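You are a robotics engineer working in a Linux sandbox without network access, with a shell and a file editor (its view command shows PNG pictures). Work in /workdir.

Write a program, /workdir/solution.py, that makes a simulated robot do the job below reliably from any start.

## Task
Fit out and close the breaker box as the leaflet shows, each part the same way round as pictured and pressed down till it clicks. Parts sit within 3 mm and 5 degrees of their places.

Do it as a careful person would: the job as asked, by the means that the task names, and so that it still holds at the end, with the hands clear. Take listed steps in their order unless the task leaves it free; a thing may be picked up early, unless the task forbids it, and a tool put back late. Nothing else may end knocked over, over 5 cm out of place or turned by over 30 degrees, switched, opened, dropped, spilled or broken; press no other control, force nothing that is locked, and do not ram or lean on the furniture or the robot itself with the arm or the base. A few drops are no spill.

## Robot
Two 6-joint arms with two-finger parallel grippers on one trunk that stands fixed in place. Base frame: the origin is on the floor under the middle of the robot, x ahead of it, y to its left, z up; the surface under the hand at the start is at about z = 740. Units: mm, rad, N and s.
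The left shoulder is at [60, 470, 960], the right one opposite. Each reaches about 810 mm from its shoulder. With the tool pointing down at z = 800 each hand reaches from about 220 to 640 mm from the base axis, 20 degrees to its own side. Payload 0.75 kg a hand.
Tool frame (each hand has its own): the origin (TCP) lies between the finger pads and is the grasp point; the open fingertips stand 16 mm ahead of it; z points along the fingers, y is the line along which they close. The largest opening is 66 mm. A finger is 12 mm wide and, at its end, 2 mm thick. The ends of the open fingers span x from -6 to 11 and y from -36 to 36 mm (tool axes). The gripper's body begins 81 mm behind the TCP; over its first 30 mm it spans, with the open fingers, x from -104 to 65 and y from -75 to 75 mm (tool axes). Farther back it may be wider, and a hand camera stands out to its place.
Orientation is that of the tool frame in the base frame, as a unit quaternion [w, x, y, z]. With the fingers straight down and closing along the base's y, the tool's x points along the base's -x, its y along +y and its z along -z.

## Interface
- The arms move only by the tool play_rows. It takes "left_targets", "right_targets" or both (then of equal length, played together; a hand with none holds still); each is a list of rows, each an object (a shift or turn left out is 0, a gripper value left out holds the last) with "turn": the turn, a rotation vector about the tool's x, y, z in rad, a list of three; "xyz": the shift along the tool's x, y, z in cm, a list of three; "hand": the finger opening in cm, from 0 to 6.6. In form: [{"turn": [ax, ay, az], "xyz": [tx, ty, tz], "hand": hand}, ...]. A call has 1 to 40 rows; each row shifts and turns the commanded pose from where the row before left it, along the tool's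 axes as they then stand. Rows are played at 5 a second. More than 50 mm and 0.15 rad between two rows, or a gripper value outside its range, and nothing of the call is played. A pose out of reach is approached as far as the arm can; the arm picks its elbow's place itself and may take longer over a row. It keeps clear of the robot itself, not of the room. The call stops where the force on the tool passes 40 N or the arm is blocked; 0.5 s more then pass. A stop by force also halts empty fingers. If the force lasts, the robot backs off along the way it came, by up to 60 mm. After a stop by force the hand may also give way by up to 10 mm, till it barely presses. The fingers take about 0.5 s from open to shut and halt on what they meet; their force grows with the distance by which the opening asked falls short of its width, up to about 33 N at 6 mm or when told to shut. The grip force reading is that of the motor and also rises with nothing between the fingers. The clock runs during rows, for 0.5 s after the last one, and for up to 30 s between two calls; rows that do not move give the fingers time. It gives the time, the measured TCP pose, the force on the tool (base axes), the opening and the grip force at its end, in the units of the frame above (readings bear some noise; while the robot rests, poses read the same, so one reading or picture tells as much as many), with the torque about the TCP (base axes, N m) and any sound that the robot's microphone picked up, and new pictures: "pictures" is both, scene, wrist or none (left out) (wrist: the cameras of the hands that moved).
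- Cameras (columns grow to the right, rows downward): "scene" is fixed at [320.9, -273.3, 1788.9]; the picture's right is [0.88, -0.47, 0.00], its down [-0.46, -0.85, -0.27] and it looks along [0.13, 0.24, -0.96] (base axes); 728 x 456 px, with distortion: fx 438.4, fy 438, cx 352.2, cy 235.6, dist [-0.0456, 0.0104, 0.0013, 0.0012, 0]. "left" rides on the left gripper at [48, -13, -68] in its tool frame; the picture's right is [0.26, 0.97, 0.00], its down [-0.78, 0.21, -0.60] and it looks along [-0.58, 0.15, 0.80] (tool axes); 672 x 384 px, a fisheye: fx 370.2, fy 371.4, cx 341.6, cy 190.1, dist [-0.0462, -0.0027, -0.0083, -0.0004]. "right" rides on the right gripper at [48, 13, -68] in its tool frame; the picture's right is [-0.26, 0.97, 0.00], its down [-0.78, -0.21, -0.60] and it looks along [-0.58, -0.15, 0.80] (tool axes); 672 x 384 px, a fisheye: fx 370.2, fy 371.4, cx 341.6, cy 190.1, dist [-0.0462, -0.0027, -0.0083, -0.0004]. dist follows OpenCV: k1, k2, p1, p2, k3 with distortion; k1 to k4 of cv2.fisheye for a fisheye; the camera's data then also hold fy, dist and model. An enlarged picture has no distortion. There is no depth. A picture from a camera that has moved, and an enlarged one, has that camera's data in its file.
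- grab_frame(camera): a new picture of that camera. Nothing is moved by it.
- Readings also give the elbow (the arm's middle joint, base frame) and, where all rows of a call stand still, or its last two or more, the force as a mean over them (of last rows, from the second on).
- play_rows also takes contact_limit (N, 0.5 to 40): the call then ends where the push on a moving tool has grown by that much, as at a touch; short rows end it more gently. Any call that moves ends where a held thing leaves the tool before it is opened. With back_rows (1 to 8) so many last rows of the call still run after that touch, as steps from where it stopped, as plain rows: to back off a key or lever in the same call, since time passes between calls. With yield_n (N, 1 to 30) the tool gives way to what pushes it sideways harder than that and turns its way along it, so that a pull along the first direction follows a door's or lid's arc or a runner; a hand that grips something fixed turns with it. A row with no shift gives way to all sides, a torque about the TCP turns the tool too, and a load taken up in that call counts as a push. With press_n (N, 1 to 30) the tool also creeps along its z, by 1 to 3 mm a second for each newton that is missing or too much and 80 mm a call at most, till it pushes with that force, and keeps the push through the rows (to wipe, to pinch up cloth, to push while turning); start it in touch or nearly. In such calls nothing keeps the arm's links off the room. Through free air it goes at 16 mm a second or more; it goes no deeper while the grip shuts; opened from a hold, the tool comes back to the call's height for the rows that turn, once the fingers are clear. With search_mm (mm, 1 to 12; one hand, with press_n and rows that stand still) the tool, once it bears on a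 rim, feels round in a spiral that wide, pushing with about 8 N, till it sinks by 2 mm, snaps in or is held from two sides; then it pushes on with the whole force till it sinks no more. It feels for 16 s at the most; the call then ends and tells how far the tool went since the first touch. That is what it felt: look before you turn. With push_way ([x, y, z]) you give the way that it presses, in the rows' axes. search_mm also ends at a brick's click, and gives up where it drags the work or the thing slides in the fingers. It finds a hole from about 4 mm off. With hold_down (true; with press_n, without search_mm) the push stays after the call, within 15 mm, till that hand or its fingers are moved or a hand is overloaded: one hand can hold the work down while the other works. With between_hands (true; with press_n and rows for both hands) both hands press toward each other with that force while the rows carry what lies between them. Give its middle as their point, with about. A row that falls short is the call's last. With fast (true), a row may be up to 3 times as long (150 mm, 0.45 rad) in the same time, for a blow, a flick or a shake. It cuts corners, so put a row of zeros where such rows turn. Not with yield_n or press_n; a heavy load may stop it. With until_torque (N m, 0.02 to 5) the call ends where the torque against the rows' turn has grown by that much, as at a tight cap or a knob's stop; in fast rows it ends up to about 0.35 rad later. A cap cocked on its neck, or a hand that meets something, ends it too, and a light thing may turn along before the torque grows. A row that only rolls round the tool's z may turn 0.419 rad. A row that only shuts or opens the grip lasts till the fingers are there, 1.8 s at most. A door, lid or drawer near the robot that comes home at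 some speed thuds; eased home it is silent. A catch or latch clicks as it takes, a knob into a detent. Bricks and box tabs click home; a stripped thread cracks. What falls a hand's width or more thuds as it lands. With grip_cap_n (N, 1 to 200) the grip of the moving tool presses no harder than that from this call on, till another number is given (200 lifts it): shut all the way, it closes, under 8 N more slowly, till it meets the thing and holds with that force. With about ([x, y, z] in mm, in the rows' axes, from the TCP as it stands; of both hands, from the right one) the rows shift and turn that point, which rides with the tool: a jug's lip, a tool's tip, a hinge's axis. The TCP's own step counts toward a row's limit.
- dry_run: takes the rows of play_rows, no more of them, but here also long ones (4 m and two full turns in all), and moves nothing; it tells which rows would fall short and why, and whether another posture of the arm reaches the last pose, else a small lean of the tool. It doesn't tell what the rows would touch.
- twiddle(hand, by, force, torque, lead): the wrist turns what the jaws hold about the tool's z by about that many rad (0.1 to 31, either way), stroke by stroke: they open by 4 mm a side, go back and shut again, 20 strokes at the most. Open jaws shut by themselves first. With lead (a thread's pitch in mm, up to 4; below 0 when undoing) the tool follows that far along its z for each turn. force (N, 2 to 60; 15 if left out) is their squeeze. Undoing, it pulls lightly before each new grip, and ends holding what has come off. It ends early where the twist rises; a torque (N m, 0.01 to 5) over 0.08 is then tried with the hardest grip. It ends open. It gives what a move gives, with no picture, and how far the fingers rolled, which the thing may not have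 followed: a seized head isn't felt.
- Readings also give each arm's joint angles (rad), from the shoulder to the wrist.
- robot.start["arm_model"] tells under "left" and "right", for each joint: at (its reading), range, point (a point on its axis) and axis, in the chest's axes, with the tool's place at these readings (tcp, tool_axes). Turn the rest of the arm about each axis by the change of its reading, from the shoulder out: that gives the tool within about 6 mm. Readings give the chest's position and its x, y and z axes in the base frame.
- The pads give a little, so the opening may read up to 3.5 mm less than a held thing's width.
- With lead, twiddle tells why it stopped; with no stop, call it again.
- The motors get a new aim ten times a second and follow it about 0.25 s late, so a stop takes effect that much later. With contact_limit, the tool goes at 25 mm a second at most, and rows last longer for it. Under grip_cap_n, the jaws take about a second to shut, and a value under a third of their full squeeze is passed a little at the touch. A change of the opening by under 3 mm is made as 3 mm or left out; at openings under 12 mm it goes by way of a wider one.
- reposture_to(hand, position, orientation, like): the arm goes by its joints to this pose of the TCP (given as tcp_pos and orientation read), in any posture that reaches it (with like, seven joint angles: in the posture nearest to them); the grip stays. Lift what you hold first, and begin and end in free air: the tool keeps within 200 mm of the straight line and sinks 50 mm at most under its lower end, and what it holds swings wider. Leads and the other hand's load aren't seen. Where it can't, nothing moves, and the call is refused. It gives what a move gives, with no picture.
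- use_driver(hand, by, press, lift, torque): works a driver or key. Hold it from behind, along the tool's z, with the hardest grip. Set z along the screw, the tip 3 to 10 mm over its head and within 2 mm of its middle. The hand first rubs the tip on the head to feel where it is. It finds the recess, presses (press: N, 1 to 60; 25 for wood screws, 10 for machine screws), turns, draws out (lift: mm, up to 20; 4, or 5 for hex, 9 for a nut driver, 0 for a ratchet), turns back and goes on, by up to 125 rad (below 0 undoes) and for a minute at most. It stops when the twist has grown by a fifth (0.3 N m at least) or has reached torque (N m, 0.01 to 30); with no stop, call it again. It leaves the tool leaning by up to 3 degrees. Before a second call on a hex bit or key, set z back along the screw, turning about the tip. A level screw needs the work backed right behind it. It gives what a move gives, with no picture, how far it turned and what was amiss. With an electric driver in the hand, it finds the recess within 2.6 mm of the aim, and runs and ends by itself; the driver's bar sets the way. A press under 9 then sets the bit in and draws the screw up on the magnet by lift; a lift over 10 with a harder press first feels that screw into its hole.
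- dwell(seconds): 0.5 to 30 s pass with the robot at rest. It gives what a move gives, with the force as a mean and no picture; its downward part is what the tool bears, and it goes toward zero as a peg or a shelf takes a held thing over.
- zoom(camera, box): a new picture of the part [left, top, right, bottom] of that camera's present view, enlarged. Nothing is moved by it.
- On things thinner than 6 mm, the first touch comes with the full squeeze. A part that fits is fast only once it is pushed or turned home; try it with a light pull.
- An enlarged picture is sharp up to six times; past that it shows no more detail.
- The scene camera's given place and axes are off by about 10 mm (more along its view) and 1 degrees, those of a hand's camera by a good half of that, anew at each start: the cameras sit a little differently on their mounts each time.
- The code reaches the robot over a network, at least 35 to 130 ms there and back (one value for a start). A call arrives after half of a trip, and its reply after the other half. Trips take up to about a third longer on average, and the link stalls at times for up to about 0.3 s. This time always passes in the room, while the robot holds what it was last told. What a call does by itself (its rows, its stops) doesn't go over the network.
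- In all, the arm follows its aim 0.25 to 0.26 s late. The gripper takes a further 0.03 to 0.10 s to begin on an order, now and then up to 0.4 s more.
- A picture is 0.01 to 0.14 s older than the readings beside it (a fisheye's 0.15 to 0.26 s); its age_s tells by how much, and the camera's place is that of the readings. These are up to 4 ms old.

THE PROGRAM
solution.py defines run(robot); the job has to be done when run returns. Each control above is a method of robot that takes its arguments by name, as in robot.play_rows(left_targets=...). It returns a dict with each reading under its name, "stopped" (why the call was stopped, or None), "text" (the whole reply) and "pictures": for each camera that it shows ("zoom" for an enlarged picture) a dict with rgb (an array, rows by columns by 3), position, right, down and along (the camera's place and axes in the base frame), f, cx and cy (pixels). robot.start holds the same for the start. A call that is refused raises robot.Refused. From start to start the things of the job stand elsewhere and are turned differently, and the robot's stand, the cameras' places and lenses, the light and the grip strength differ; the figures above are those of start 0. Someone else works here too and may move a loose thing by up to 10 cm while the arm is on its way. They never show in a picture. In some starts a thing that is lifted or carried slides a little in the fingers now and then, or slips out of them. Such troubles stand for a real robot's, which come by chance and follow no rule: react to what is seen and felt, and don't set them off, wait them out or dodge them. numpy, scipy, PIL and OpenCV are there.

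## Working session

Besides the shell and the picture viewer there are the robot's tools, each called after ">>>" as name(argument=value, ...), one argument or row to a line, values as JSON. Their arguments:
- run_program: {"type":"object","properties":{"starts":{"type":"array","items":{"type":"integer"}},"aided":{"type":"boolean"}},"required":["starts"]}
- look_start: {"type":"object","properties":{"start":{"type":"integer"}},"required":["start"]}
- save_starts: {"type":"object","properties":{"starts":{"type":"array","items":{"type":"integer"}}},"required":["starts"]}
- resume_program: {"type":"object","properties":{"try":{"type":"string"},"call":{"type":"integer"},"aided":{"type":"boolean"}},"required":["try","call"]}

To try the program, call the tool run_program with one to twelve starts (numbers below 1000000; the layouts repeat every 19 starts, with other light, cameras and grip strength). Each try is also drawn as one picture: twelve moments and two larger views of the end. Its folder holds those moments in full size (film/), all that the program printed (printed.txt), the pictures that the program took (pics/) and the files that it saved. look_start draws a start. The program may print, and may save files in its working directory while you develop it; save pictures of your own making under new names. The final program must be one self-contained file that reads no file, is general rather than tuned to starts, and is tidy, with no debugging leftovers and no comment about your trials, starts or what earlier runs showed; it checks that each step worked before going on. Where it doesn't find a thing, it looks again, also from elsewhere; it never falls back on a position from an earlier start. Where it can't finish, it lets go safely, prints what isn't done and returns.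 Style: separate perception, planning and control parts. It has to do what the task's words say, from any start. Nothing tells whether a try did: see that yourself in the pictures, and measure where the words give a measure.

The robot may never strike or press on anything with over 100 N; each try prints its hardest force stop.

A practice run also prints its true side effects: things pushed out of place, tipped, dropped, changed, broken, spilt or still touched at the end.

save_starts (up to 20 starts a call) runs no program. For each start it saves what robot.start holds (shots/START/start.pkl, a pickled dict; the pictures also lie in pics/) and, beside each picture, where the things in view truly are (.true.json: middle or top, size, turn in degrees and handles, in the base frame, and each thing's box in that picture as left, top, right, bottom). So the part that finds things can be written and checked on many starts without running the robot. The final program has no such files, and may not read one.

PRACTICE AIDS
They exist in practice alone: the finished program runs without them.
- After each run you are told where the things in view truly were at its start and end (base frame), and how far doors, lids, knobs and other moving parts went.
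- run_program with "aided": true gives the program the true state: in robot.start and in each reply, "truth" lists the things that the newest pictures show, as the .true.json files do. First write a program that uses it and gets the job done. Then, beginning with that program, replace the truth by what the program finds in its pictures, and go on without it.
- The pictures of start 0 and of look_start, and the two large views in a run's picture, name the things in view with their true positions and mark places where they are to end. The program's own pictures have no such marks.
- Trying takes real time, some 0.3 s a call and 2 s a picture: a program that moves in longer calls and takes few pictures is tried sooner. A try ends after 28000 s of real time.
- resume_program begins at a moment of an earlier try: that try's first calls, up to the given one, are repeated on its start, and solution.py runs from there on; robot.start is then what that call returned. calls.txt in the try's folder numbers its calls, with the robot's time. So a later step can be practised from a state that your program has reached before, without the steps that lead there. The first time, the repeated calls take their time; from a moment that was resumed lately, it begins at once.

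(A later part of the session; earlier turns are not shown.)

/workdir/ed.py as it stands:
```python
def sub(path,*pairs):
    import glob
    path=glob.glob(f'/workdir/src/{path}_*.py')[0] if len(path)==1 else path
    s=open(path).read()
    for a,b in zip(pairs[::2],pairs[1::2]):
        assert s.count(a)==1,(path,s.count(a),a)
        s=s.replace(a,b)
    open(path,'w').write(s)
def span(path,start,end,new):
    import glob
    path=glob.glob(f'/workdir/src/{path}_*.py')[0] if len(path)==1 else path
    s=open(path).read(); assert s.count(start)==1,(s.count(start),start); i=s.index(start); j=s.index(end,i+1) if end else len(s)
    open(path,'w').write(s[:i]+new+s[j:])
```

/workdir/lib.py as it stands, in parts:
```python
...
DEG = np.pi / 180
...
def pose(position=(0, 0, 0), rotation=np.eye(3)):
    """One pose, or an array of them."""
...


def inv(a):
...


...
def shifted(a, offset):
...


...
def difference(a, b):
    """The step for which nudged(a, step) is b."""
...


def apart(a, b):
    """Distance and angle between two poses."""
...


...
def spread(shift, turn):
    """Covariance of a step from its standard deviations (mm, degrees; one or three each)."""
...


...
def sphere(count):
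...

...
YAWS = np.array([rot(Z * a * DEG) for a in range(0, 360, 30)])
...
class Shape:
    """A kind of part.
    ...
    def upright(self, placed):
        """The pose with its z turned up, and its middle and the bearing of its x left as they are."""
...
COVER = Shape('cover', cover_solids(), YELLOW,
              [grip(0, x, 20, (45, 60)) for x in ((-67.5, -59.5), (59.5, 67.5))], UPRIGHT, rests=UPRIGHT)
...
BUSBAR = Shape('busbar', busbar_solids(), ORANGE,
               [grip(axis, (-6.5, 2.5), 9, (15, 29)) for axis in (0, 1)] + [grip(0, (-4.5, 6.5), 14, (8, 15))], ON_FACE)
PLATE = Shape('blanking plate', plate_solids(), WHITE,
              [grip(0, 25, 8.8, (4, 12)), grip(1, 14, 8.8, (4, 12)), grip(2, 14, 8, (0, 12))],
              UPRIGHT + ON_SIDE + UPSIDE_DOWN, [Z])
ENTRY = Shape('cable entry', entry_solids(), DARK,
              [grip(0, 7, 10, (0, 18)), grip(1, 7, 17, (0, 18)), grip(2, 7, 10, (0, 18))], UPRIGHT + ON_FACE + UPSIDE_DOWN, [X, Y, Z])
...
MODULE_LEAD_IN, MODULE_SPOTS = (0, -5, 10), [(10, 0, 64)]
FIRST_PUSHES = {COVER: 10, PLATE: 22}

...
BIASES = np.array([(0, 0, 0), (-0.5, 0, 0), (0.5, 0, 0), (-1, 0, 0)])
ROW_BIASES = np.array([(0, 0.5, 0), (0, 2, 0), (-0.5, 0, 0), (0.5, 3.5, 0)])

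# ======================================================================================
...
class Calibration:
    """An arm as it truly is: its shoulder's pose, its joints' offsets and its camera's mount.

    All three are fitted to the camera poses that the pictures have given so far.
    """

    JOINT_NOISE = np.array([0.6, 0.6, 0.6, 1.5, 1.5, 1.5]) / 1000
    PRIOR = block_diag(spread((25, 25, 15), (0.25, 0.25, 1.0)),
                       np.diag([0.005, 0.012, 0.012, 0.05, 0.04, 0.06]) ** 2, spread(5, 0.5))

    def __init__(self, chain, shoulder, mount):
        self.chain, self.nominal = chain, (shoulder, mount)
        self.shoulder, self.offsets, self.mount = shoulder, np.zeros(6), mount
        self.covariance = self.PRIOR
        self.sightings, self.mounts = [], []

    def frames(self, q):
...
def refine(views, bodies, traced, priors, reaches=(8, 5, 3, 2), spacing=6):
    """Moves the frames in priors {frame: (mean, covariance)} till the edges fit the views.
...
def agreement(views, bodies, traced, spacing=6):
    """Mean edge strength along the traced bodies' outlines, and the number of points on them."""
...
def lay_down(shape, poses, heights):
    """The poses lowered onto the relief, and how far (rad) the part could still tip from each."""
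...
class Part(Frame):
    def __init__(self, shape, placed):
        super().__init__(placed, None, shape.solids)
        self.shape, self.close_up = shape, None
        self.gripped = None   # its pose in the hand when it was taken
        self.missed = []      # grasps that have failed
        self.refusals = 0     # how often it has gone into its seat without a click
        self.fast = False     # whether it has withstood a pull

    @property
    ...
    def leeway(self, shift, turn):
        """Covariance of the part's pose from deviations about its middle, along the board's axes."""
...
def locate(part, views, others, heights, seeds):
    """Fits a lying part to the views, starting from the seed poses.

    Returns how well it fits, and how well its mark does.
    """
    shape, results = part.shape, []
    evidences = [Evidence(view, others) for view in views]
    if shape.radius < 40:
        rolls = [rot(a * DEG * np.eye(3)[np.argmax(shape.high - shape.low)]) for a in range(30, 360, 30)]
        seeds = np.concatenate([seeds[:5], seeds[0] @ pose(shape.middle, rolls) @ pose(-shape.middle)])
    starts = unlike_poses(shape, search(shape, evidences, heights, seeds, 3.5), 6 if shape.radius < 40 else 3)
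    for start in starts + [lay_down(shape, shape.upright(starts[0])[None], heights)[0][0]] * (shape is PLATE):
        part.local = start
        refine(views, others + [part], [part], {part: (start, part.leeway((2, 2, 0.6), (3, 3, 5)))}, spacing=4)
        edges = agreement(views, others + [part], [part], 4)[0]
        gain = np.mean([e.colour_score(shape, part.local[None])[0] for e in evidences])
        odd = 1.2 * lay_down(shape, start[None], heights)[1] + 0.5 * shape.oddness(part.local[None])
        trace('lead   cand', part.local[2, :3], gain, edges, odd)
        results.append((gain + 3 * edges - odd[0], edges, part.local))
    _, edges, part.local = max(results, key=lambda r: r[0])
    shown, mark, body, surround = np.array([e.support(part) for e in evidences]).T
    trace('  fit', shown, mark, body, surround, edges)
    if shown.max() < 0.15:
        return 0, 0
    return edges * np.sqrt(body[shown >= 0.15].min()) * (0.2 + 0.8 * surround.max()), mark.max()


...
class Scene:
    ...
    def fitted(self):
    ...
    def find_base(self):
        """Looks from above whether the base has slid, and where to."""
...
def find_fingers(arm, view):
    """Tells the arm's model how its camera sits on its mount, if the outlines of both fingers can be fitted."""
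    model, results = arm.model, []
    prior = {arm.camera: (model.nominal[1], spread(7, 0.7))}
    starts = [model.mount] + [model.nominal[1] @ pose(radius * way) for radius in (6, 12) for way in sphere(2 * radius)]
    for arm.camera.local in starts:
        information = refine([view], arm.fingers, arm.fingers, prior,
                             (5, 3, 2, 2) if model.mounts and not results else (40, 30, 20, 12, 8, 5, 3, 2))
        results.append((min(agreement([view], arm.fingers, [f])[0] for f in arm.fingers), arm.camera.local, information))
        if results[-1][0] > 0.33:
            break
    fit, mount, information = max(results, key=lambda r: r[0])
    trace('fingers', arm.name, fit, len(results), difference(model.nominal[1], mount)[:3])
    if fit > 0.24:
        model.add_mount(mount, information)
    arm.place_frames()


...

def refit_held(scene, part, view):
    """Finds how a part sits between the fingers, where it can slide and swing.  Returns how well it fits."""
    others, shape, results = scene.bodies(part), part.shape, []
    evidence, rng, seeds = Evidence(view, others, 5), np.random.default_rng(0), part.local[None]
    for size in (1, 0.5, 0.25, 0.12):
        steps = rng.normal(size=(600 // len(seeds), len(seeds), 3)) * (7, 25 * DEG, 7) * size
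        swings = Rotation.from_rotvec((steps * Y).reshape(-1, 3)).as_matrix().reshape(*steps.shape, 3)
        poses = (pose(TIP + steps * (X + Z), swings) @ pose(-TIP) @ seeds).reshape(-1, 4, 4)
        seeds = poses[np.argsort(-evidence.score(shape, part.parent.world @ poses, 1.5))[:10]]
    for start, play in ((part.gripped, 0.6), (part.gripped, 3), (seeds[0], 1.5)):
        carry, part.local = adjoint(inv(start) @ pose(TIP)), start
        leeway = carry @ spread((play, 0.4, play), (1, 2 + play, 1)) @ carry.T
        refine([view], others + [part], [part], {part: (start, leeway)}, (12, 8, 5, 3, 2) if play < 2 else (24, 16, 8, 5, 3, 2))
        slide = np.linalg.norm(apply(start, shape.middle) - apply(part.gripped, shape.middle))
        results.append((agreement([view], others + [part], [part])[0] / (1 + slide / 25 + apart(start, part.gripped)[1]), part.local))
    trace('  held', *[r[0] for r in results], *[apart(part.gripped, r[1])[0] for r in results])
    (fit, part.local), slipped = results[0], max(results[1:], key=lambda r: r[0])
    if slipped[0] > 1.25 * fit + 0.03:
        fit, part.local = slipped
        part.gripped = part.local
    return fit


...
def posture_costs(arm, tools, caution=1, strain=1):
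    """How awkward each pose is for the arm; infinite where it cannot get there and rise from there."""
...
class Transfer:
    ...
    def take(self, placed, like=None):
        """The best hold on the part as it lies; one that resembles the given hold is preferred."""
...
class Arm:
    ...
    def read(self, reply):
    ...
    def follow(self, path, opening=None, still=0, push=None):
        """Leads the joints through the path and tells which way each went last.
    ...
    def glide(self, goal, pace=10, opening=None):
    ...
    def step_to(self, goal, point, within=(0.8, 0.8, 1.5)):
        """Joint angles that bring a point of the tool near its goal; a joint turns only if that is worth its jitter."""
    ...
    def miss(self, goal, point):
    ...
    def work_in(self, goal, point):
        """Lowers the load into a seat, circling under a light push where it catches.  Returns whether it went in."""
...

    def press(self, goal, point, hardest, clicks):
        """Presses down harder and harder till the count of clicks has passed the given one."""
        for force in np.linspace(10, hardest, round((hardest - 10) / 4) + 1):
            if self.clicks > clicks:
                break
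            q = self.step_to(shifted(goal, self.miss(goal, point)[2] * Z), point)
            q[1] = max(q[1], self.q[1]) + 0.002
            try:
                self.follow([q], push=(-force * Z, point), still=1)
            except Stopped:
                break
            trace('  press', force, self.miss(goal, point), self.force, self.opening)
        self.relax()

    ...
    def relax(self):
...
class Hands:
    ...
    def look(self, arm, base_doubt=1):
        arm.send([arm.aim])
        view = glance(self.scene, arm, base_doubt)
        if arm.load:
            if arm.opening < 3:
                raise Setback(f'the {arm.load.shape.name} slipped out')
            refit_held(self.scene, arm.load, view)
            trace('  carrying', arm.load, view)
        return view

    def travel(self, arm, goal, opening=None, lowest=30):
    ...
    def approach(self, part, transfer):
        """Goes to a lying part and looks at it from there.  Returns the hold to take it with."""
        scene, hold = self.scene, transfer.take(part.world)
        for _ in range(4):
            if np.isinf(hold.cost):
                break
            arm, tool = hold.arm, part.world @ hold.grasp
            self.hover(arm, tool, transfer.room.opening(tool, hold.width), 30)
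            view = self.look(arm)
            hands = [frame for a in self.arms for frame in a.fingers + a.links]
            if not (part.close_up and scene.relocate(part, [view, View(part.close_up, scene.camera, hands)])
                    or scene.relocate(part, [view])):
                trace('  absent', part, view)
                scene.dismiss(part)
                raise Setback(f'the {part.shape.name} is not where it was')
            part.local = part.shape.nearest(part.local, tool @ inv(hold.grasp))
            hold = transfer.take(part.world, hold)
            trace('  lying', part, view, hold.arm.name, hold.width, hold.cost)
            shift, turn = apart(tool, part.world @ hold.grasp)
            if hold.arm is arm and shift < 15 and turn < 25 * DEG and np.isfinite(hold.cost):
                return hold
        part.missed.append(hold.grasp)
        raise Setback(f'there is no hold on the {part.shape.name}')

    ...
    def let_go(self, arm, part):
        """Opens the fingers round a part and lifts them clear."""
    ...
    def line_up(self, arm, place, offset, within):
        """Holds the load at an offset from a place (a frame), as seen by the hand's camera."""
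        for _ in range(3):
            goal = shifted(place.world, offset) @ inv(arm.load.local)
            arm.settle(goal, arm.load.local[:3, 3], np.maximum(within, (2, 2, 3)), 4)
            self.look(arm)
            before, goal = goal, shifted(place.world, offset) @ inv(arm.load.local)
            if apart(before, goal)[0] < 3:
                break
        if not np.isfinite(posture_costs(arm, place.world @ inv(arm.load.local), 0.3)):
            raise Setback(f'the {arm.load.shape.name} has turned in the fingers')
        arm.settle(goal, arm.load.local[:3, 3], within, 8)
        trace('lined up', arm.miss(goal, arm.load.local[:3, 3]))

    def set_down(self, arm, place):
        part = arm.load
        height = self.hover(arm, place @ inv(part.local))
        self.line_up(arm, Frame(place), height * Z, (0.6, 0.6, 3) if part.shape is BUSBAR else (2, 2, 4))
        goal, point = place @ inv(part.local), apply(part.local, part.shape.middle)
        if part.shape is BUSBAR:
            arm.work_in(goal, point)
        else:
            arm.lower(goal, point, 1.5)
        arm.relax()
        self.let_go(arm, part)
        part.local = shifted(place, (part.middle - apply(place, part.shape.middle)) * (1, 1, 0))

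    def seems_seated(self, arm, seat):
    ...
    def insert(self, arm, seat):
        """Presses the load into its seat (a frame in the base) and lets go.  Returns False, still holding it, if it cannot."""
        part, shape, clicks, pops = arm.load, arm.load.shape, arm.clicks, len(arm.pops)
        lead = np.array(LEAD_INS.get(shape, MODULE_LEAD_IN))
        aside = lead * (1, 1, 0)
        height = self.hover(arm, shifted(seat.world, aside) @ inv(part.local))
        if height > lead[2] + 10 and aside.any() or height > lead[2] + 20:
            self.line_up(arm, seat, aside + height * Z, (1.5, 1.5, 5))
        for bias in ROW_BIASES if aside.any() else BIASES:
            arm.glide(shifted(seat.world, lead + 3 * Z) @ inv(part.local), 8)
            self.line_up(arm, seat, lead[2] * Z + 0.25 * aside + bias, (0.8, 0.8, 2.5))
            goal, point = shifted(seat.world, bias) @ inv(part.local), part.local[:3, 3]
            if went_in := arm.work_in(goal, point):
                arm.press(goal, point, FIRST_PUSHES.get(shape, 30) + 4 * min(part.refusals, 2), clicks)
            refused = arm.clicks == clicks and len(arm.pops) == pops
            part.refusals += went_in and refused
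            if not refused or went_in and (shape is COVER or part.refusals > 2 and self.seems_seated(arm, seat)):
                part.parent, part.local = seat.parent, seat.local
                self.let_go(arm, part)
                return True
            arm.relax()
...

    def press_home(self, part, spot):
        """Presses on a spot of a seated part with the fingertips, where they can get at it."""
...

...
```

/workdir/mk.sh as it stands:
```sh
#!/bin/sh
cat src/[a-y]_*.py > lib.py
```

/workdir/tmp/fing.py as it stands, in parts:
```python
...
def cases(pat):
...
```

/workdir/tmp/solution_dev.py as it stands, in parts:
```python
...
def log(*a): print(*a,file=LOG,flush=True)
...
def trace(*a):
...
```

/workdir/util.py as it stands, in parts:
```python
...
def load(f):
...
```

View /workdir/tmp/m.png

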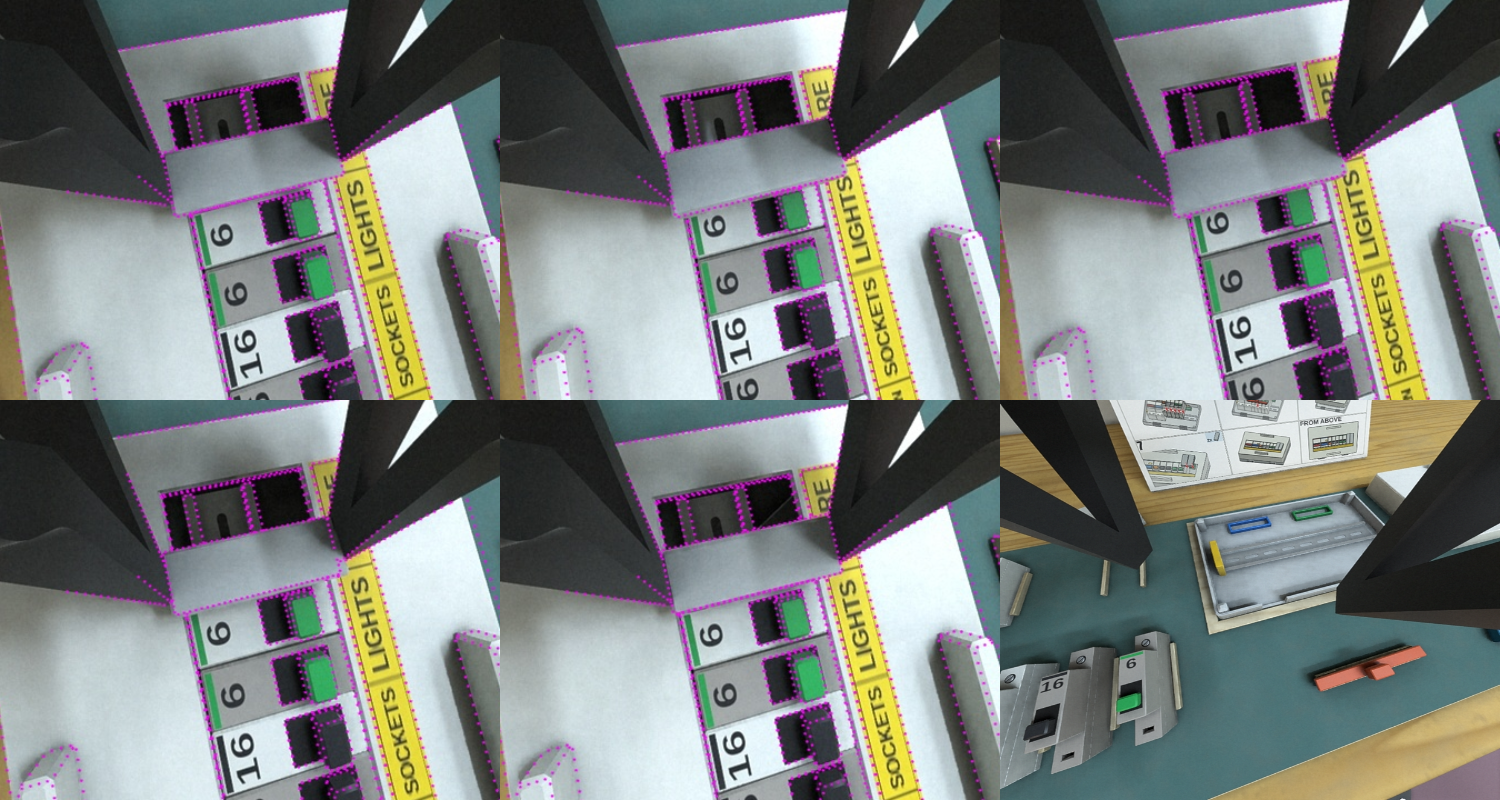

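```bash
cd /workdir && cat > tmp/e.py <<'E'
from ed import *
sub('f',"""    prior = {arm.camera: (model.nominal[1], spread(7, 0.7))}
    starts = [model.mount] + [model.nominal[1] @ pose(radius * way) for radius in (6, 12) for way in sphere(2 * radius)]
    for arm.camera.local in starts:
        information = refine([view], arm.fingers, arm.fingers, prior,
                             (5, 3, 2, 2) if model.mounts and not results else (40, 30, 20, 12, 8, 5, 3, 2))
""","""    offsets = sorted(itertools.product((0, -1, 1), (0, -1, 1), range(-3, 4)), key=np.linalg.norm)
    for start in [model.mount] + list(model.nominal[1] @ pose(np.multiply(offsets, (7, 7, 9)))):
        arm.camera.local = start
        information = refine([view], arm.fingers, arm.fingers, {arm.camera: (start, spread((7, 7, 12), 0.7))},
                             (40, 30, 20, 12, 8, 5, 3, 2) if results else (5, 3, 2, 2))
""")
sub('c',"spread(5, 0.5))","spread((5, 5, 9), 0.5))")
sub('f',"def refit_held(scene, part, view):",'''def check_way_round(scene, part, view):
    """Turns the busbar, whose sides look much alike, end for end if the views so far speak for that."""
    bodies, fits = scene.bodies(), []
    ways = part.local @ BUSBAR_WAYS
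    for way in ways:
        fits.append(0)
        for start in way @ pose(np.outer((-1.6, 0, 1.6), X)):
            part.local = start
            refine([view], bodies, [part], {part: (start, part.leeway((1.5, 1.5, 1), 3))}, (12, 8, 5, 3, 2), 4)
            fits[-1] = max(fits[-1], agreement([view], bodies, [part], 4)[0])
    margin = part.margin + fits[0] - fits[1]
    trace('  way round', *fits, margin)
    part.local, part.margin = ways[int(margin < 0)], abs(margin)
    if margin < 0:
        part.gripped = part.local


def refit_held(scene, part, view):''')
sub('e',"""        self.fast = False     # whether it has withstood a pull
""","""        self.tries = 0        # how often it has been offered to its seat
        self.fast = False     # whether it has withstood a pull
        self.margin = 0.02    # by how much this way round has fitted the views better than the other
""","""    _, edges, part.local = max(results, key=lambda r: r[0])
""","""    _, edges, part.local = max(results, key=lambda r: r[0])
    if shape is PLATE and part.local[2, 2] > np.cos(8 * DEG):
        (level,), (tipping,) = lay_down(shape, shape.upright(part.local)[None], heights)
        if tipping < 0.1 and apart(level, part.local)[0] < 2.5:
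            part.local = level
""")
sub('b',"PLATE = Shape(","BUSBAR_WAYS = pose(1.25 * X, YAWS[::6]) @ pose(-1.25 * X)\nPLATE = Shape(",
"ROW_BIASES = np.array([(0, 0.5, 0), (0, 2, 0), (-0.5, 0, 0), (0.5, 3.5, 0)])","""ROW_BIASES = np.array([(0, 0.5, 0), (0, 2, 0), (-0.5, 0, 0), (0.5, 3.5, 0)])
PLATE_BIASES = np.array([(0, 0.4, 0), (-0.5, 0.8, 0), (0.5, 0, 0), (-1, 0.4, 0)])""")
sub('i',"""            refit_held(self.scene, arm.load, view)
""","""            refit_held(self.scene, arm.load, view)
            if arm.load.shape is BUSBAR:
                check_way_round(self.scene, arm.load, view)
""","""            hold = transfer.take(part.world, hold)
""","""            if part.shape is BUSBAR:
                check_way_round(scene, part, view)
            hold = transfer.take(part.world, hold)
""","""            if apart(before, goal)[0] < 3:
                break
        if not np.isfinite(posture_costs(arm, place.world @ inv(arm.load.local), 0.3)):
""","""            shift, turn = apart(before, goal)
            if shift < 3 or turn > 60 * DEG:
                break
        if turn > 60 * DEG or not np.isfinite(posture_costs(arm, place.world @ inv(arm.load.local), 0.3)):
""")
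span('i',"        for bias in ROW_BIASES if aside.any() else BIASES:","    def press_home",'''        biases = PLATE_BIASES if shape is PLATE else ROW_BIASES if aside.any() else BIASES
        # Nothing guides the first plate down: it is lowered a little off its neighbour and then slid up to it.
        gap = -2 * Y * (shape is PLATE and all(p.shape is not PLATE for p in self.scene.fitted()))
        for bias in np.roll(biases, -part.tries, 0):
            part.tries += 1
            arm.glide(shifted(seat.world, lead + 3 * Z) @ inv(part.local), 8)
            self.line_up(arm, seat, lead[2] * Z + 0.25 * aside + bias + gap / 2, (0.8, 0.8, 2.5))
            goal, point = shifted(seat.world, bias) @ inv(part.local), part.local[:3, 3]
            if went_in := arm.work_in(shifted(goal, gap), point):
                if gap.any() and arm.clicks == clicks:
                    arm.slide(goal, point)
                arm.press(goal, point, FIRST_PUSHES.get(shape, 30) + 4 * min(part.refusals, 2), clicks)
            refused = arm.clicks == clicks and len(arm.pops) == pops
            part.refusals += went_in and refused
            if not refused or went_in and (shape is COVER or part.refusals > 2 and self.seems_seated(arm, seat)):
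                part.parent, part.local = seat.parent, seat.local
                self.let_go(arm, part)
                return True
            arm.relax()
            arm.glide(shifted(arm.tool, (lead[2] + 3 - arm.miss(goal, point)[2]) * Z), 5)
            self.scene.find_base()
            self.look(arm, 2)
            if went_in and shape is ENTRY or shape is PLATE:  # A plate may have rolled in the fingers unseen.
                break
        return False

''')
sub('h',"    def press(self, goal, point, hardest, clicks):",'''    def slide(self, goal, point):
        """Moves a load that rests on something sideways till it is over its goal."""
        for _ in range(3):
            self.follow([self.step_to(shifted(goal, self.miss(goal, point)[2] * Z), point, (0.8, 0.5, 1))])
            trace('  slide', self.miss(goal, point), self.force)
            if abs(self.miss(goal, point)[1]) < 0.8:
                break

    def press(self, goal, point, hardest, clicks):''')
sub('b',"FIRST_PUSHES = {COVER: 10, PLATE: 22}","FIRST_PUSHES = {COVER: 10, PLATE: 26}")
E
python3 - < tmp/e.py; ./mk.sh; cat > tmp/x.py <<'E'
exec(open('tmp/fing.py').read())
R=[]
for run,a,v,final in cases('runs/0[12][345789]*/log.txt'):
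    lib.trace=lambda *x:R.append(x)
    a.model=Calibration(a.chain,*a.model.nominal); t=time.time(); find_fingers(a,v); x=R[-1]; fin=difference(a.model.nominal[1],final)[:3]
    if x[3]>2 or x[2]<0.33 or abs(fin-x[4]).max()>1.6: print(run,a.name,round(x[2],2),x[3],x[4].round(1),'final',fin.round(1),round(time.time()-t,1))
print(len(R))
E
python3 - < tmp/x.py; grep -h "seated?" runs/02[57]*/log.txt
```

```text
019_start43 left 0.43 4 [-4.3  7.3 10.1] final [-4.5  7.1  9.9] 0.1
023_start52 left 0.48 2 [-3.9 -2.1 19.4] final [-3.3 -1.5 17.8] 0.0
024_start54 left 0.3 64 [ 1.8  1.9 -6.9] final [ 2.1  2.2 -7.2] 1.3
027_start97 left 0.47 12 [-4.9  5.8 20.8] final [ 4.1 -3.5 14.6] 0.2
102
784   seated? [ 0.3 -0.6 -0.9  0.6 -1.3  0. ]
885   seated? [ 0.5 -1.4  1.9  1.7  0.2  0.5]
```

```bash
cd /workdir && for r in 98 105 108 112; do echo "-- $r"; grep -E "SETBACK|absent|dragged" runs/027_start$r/log.txt | sed -E 's/ +/ /g; s/the (left|right) arm was stopped: //' | cut -c1-110; done; grep -B7 "SETBACK the base" runs/027_start98/log.txt | cut -c1-130;  grep -B3 "!!.*force on" runs/027_start108/log.txt | sed -E 's/ +/ /g' | cut -c1-120
```

```text
-- 98
302 dragged <base [-11. -0. 22.] t3/2 err [ 1. -0.3 0.5] dy0> v302
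758 dragged <base [59. 3. 20.] t1> v758
778 dragged <base [58. -0. 19.] t1> v778
795 dragged <base [57. -0. 19.] t1> v795
795 SETBACK the base does not go where it should 
904 dragged <base [55. 1. 19.] t1> v904
-- 105
171 dragged <base [17. 0. 22.] t2> v171
528 absent <green b [-65. 330. 36.] t1/90 err [ 0.1 27.4 18.8]> v528
528 SETBACK the green breaker is not where it was 
551 absent <green b [-65. 180. 35.] t1/102 err [ 0.1 25.4 21.2]> v551
551 SETBACK the green breaker is not where it was 
640 absent <green b [-64. 154. 9.] t89/102 err [ 0.8 -1.2 -4.9]> v640
640 SETBACK the green breaker is not where it was 
665 absent <green b [-64. 154. 9.] t89/102 err [ 0.7 -1.2 -5.1]> v665
665 SETBACK the green breaker is not where it was 
748 absent <green b [-65. 154. 9.] t91/102 err [ 0.5 -1.5 -4.7]> v748
748 SETBACK the green breaker is not where it was 
842 SETBACK stopped in row 4 (left hand): the held thing left the tool; the commanded pose is now the measured
923 SETBACK stopped in row 6 (left hand): the held thing left the tool; the commanded pose is now the measured
1251 dragged <base [57. -1. 19.] t0> v1251
-- 108
288 dragged <base [-14. 1. 23.] t3/3 err [-0.6 0.3 0.6] dy-0> v288
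391 SETBACK stopped in row 40 (left hand): the force on the tool passed its limit at 40 N (the readings are fr
431 SETBACK stopped in row 5 (left hand): the held thing left the tool; the commanded pose is now the measured
463 SETBACK stopped in row 9 (left hand): the force on the tool passed its limit at 40 N (the readings are fro
891 dragged <base [19. -1. 22.] t3> v891
1037 dragged <base [-15. -1. 23.] t3/3 err [-0. 0. -0.] dy-0> v1037
1190 dragged <base [56. 0. 19.] t0> v1190
-- 112
187 absent <cable e [ -96. -141. 9.] t0/0 err [-48.5 -53.9 -0.2] dy4> v187
187 SETBACK the cable entry is not where it was 
265 dragged <base [-13. -0. 23.] t3/3 err [-0.1 0.6 0.7] dy-0> v265
1155 dragged <base [56. -1. 19.] t0> v1155
786 at grasp [0.1 0.1 0.5] [-8.1 -6.5  3.4]
787 gripped 3.00 2.80 [0.1 0.1 0.5]
788   haul [0. 0. 0.] [ 1.6 -0.8 -1.9] [13.9 12.4 -9.8] 2.80
789   haul [-1.   0.5  1.2] [ 0.9 -1.  -1.4] [ 16.2  11.1 -10.8] 2.80
790   haul [-1.   0.5  1.2] [ 0.8 -0.6 -0.4] [12.6  9.  -6.2] 2.80
795 glance right 0.44 645 [-0.2 -0.2 -1.2] base [57.3 -0.3  0.4] [-0.2 -0.6  0.4]
795   dragged <base [57. -0. 19.] t1> v795
795 SETBACK the base does not go where it should 
390 carrying <main sw [ 23. 279. 46.] t90/90 err [-0.4 1.1 0.3]> v390
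390 shift in hand [ 0.7 -0.2 0.4 -0.1 -0.5 -0. ]
390 put False [ 22.5 279. 0. ] [0. 0. 1.]
 !! 391 ['stopped in row 40 (left hand): the force on the tool passed its limit at 40 N (the readings are from after the
--
461 carrying <main sw [ 20. 284. 47.] t90/90 err [ 0.2 -0.4 0.3]> v461
461 shift in hand [ 0.5 -0.2 -0. -0.3 0.3 -0. ]
461 put False [ 22.5 279. 0. ] [0. 0. 1.]
 !! 463 ['stopped in row 9 (left hand): the force on the tool passed its limit at 40 N (the readings are from after the 
--
1175 lower 0.00 [-0.2 -0.7 1.9] [-0.2 0.1 3.9]
1176 at grasp [-0.3 -0.2 0.2] [-3.3 2.5 2.4]
1177 gripped 8.00 7.60 [ 0.6 0.7 -0.2]
 !! 1178 ['stopped in row 18 (left hand): the force on the tool passed its limit at 40 N (the readings are from after th
```

```bash
cd /workdir && wc -l src/*
```

```text
   102 src/a_geometry.py
   300 src/b_models.py
   128 src/c_kinematics.py
   342 src/d_vision.py
   279 src/e_search.py
   283 src/f_scene.py
   439 src/g_plan.py
   267 src/h_arm.py
   314 src/i_skills.py
   193 src/j_job.py
  2647 total
```

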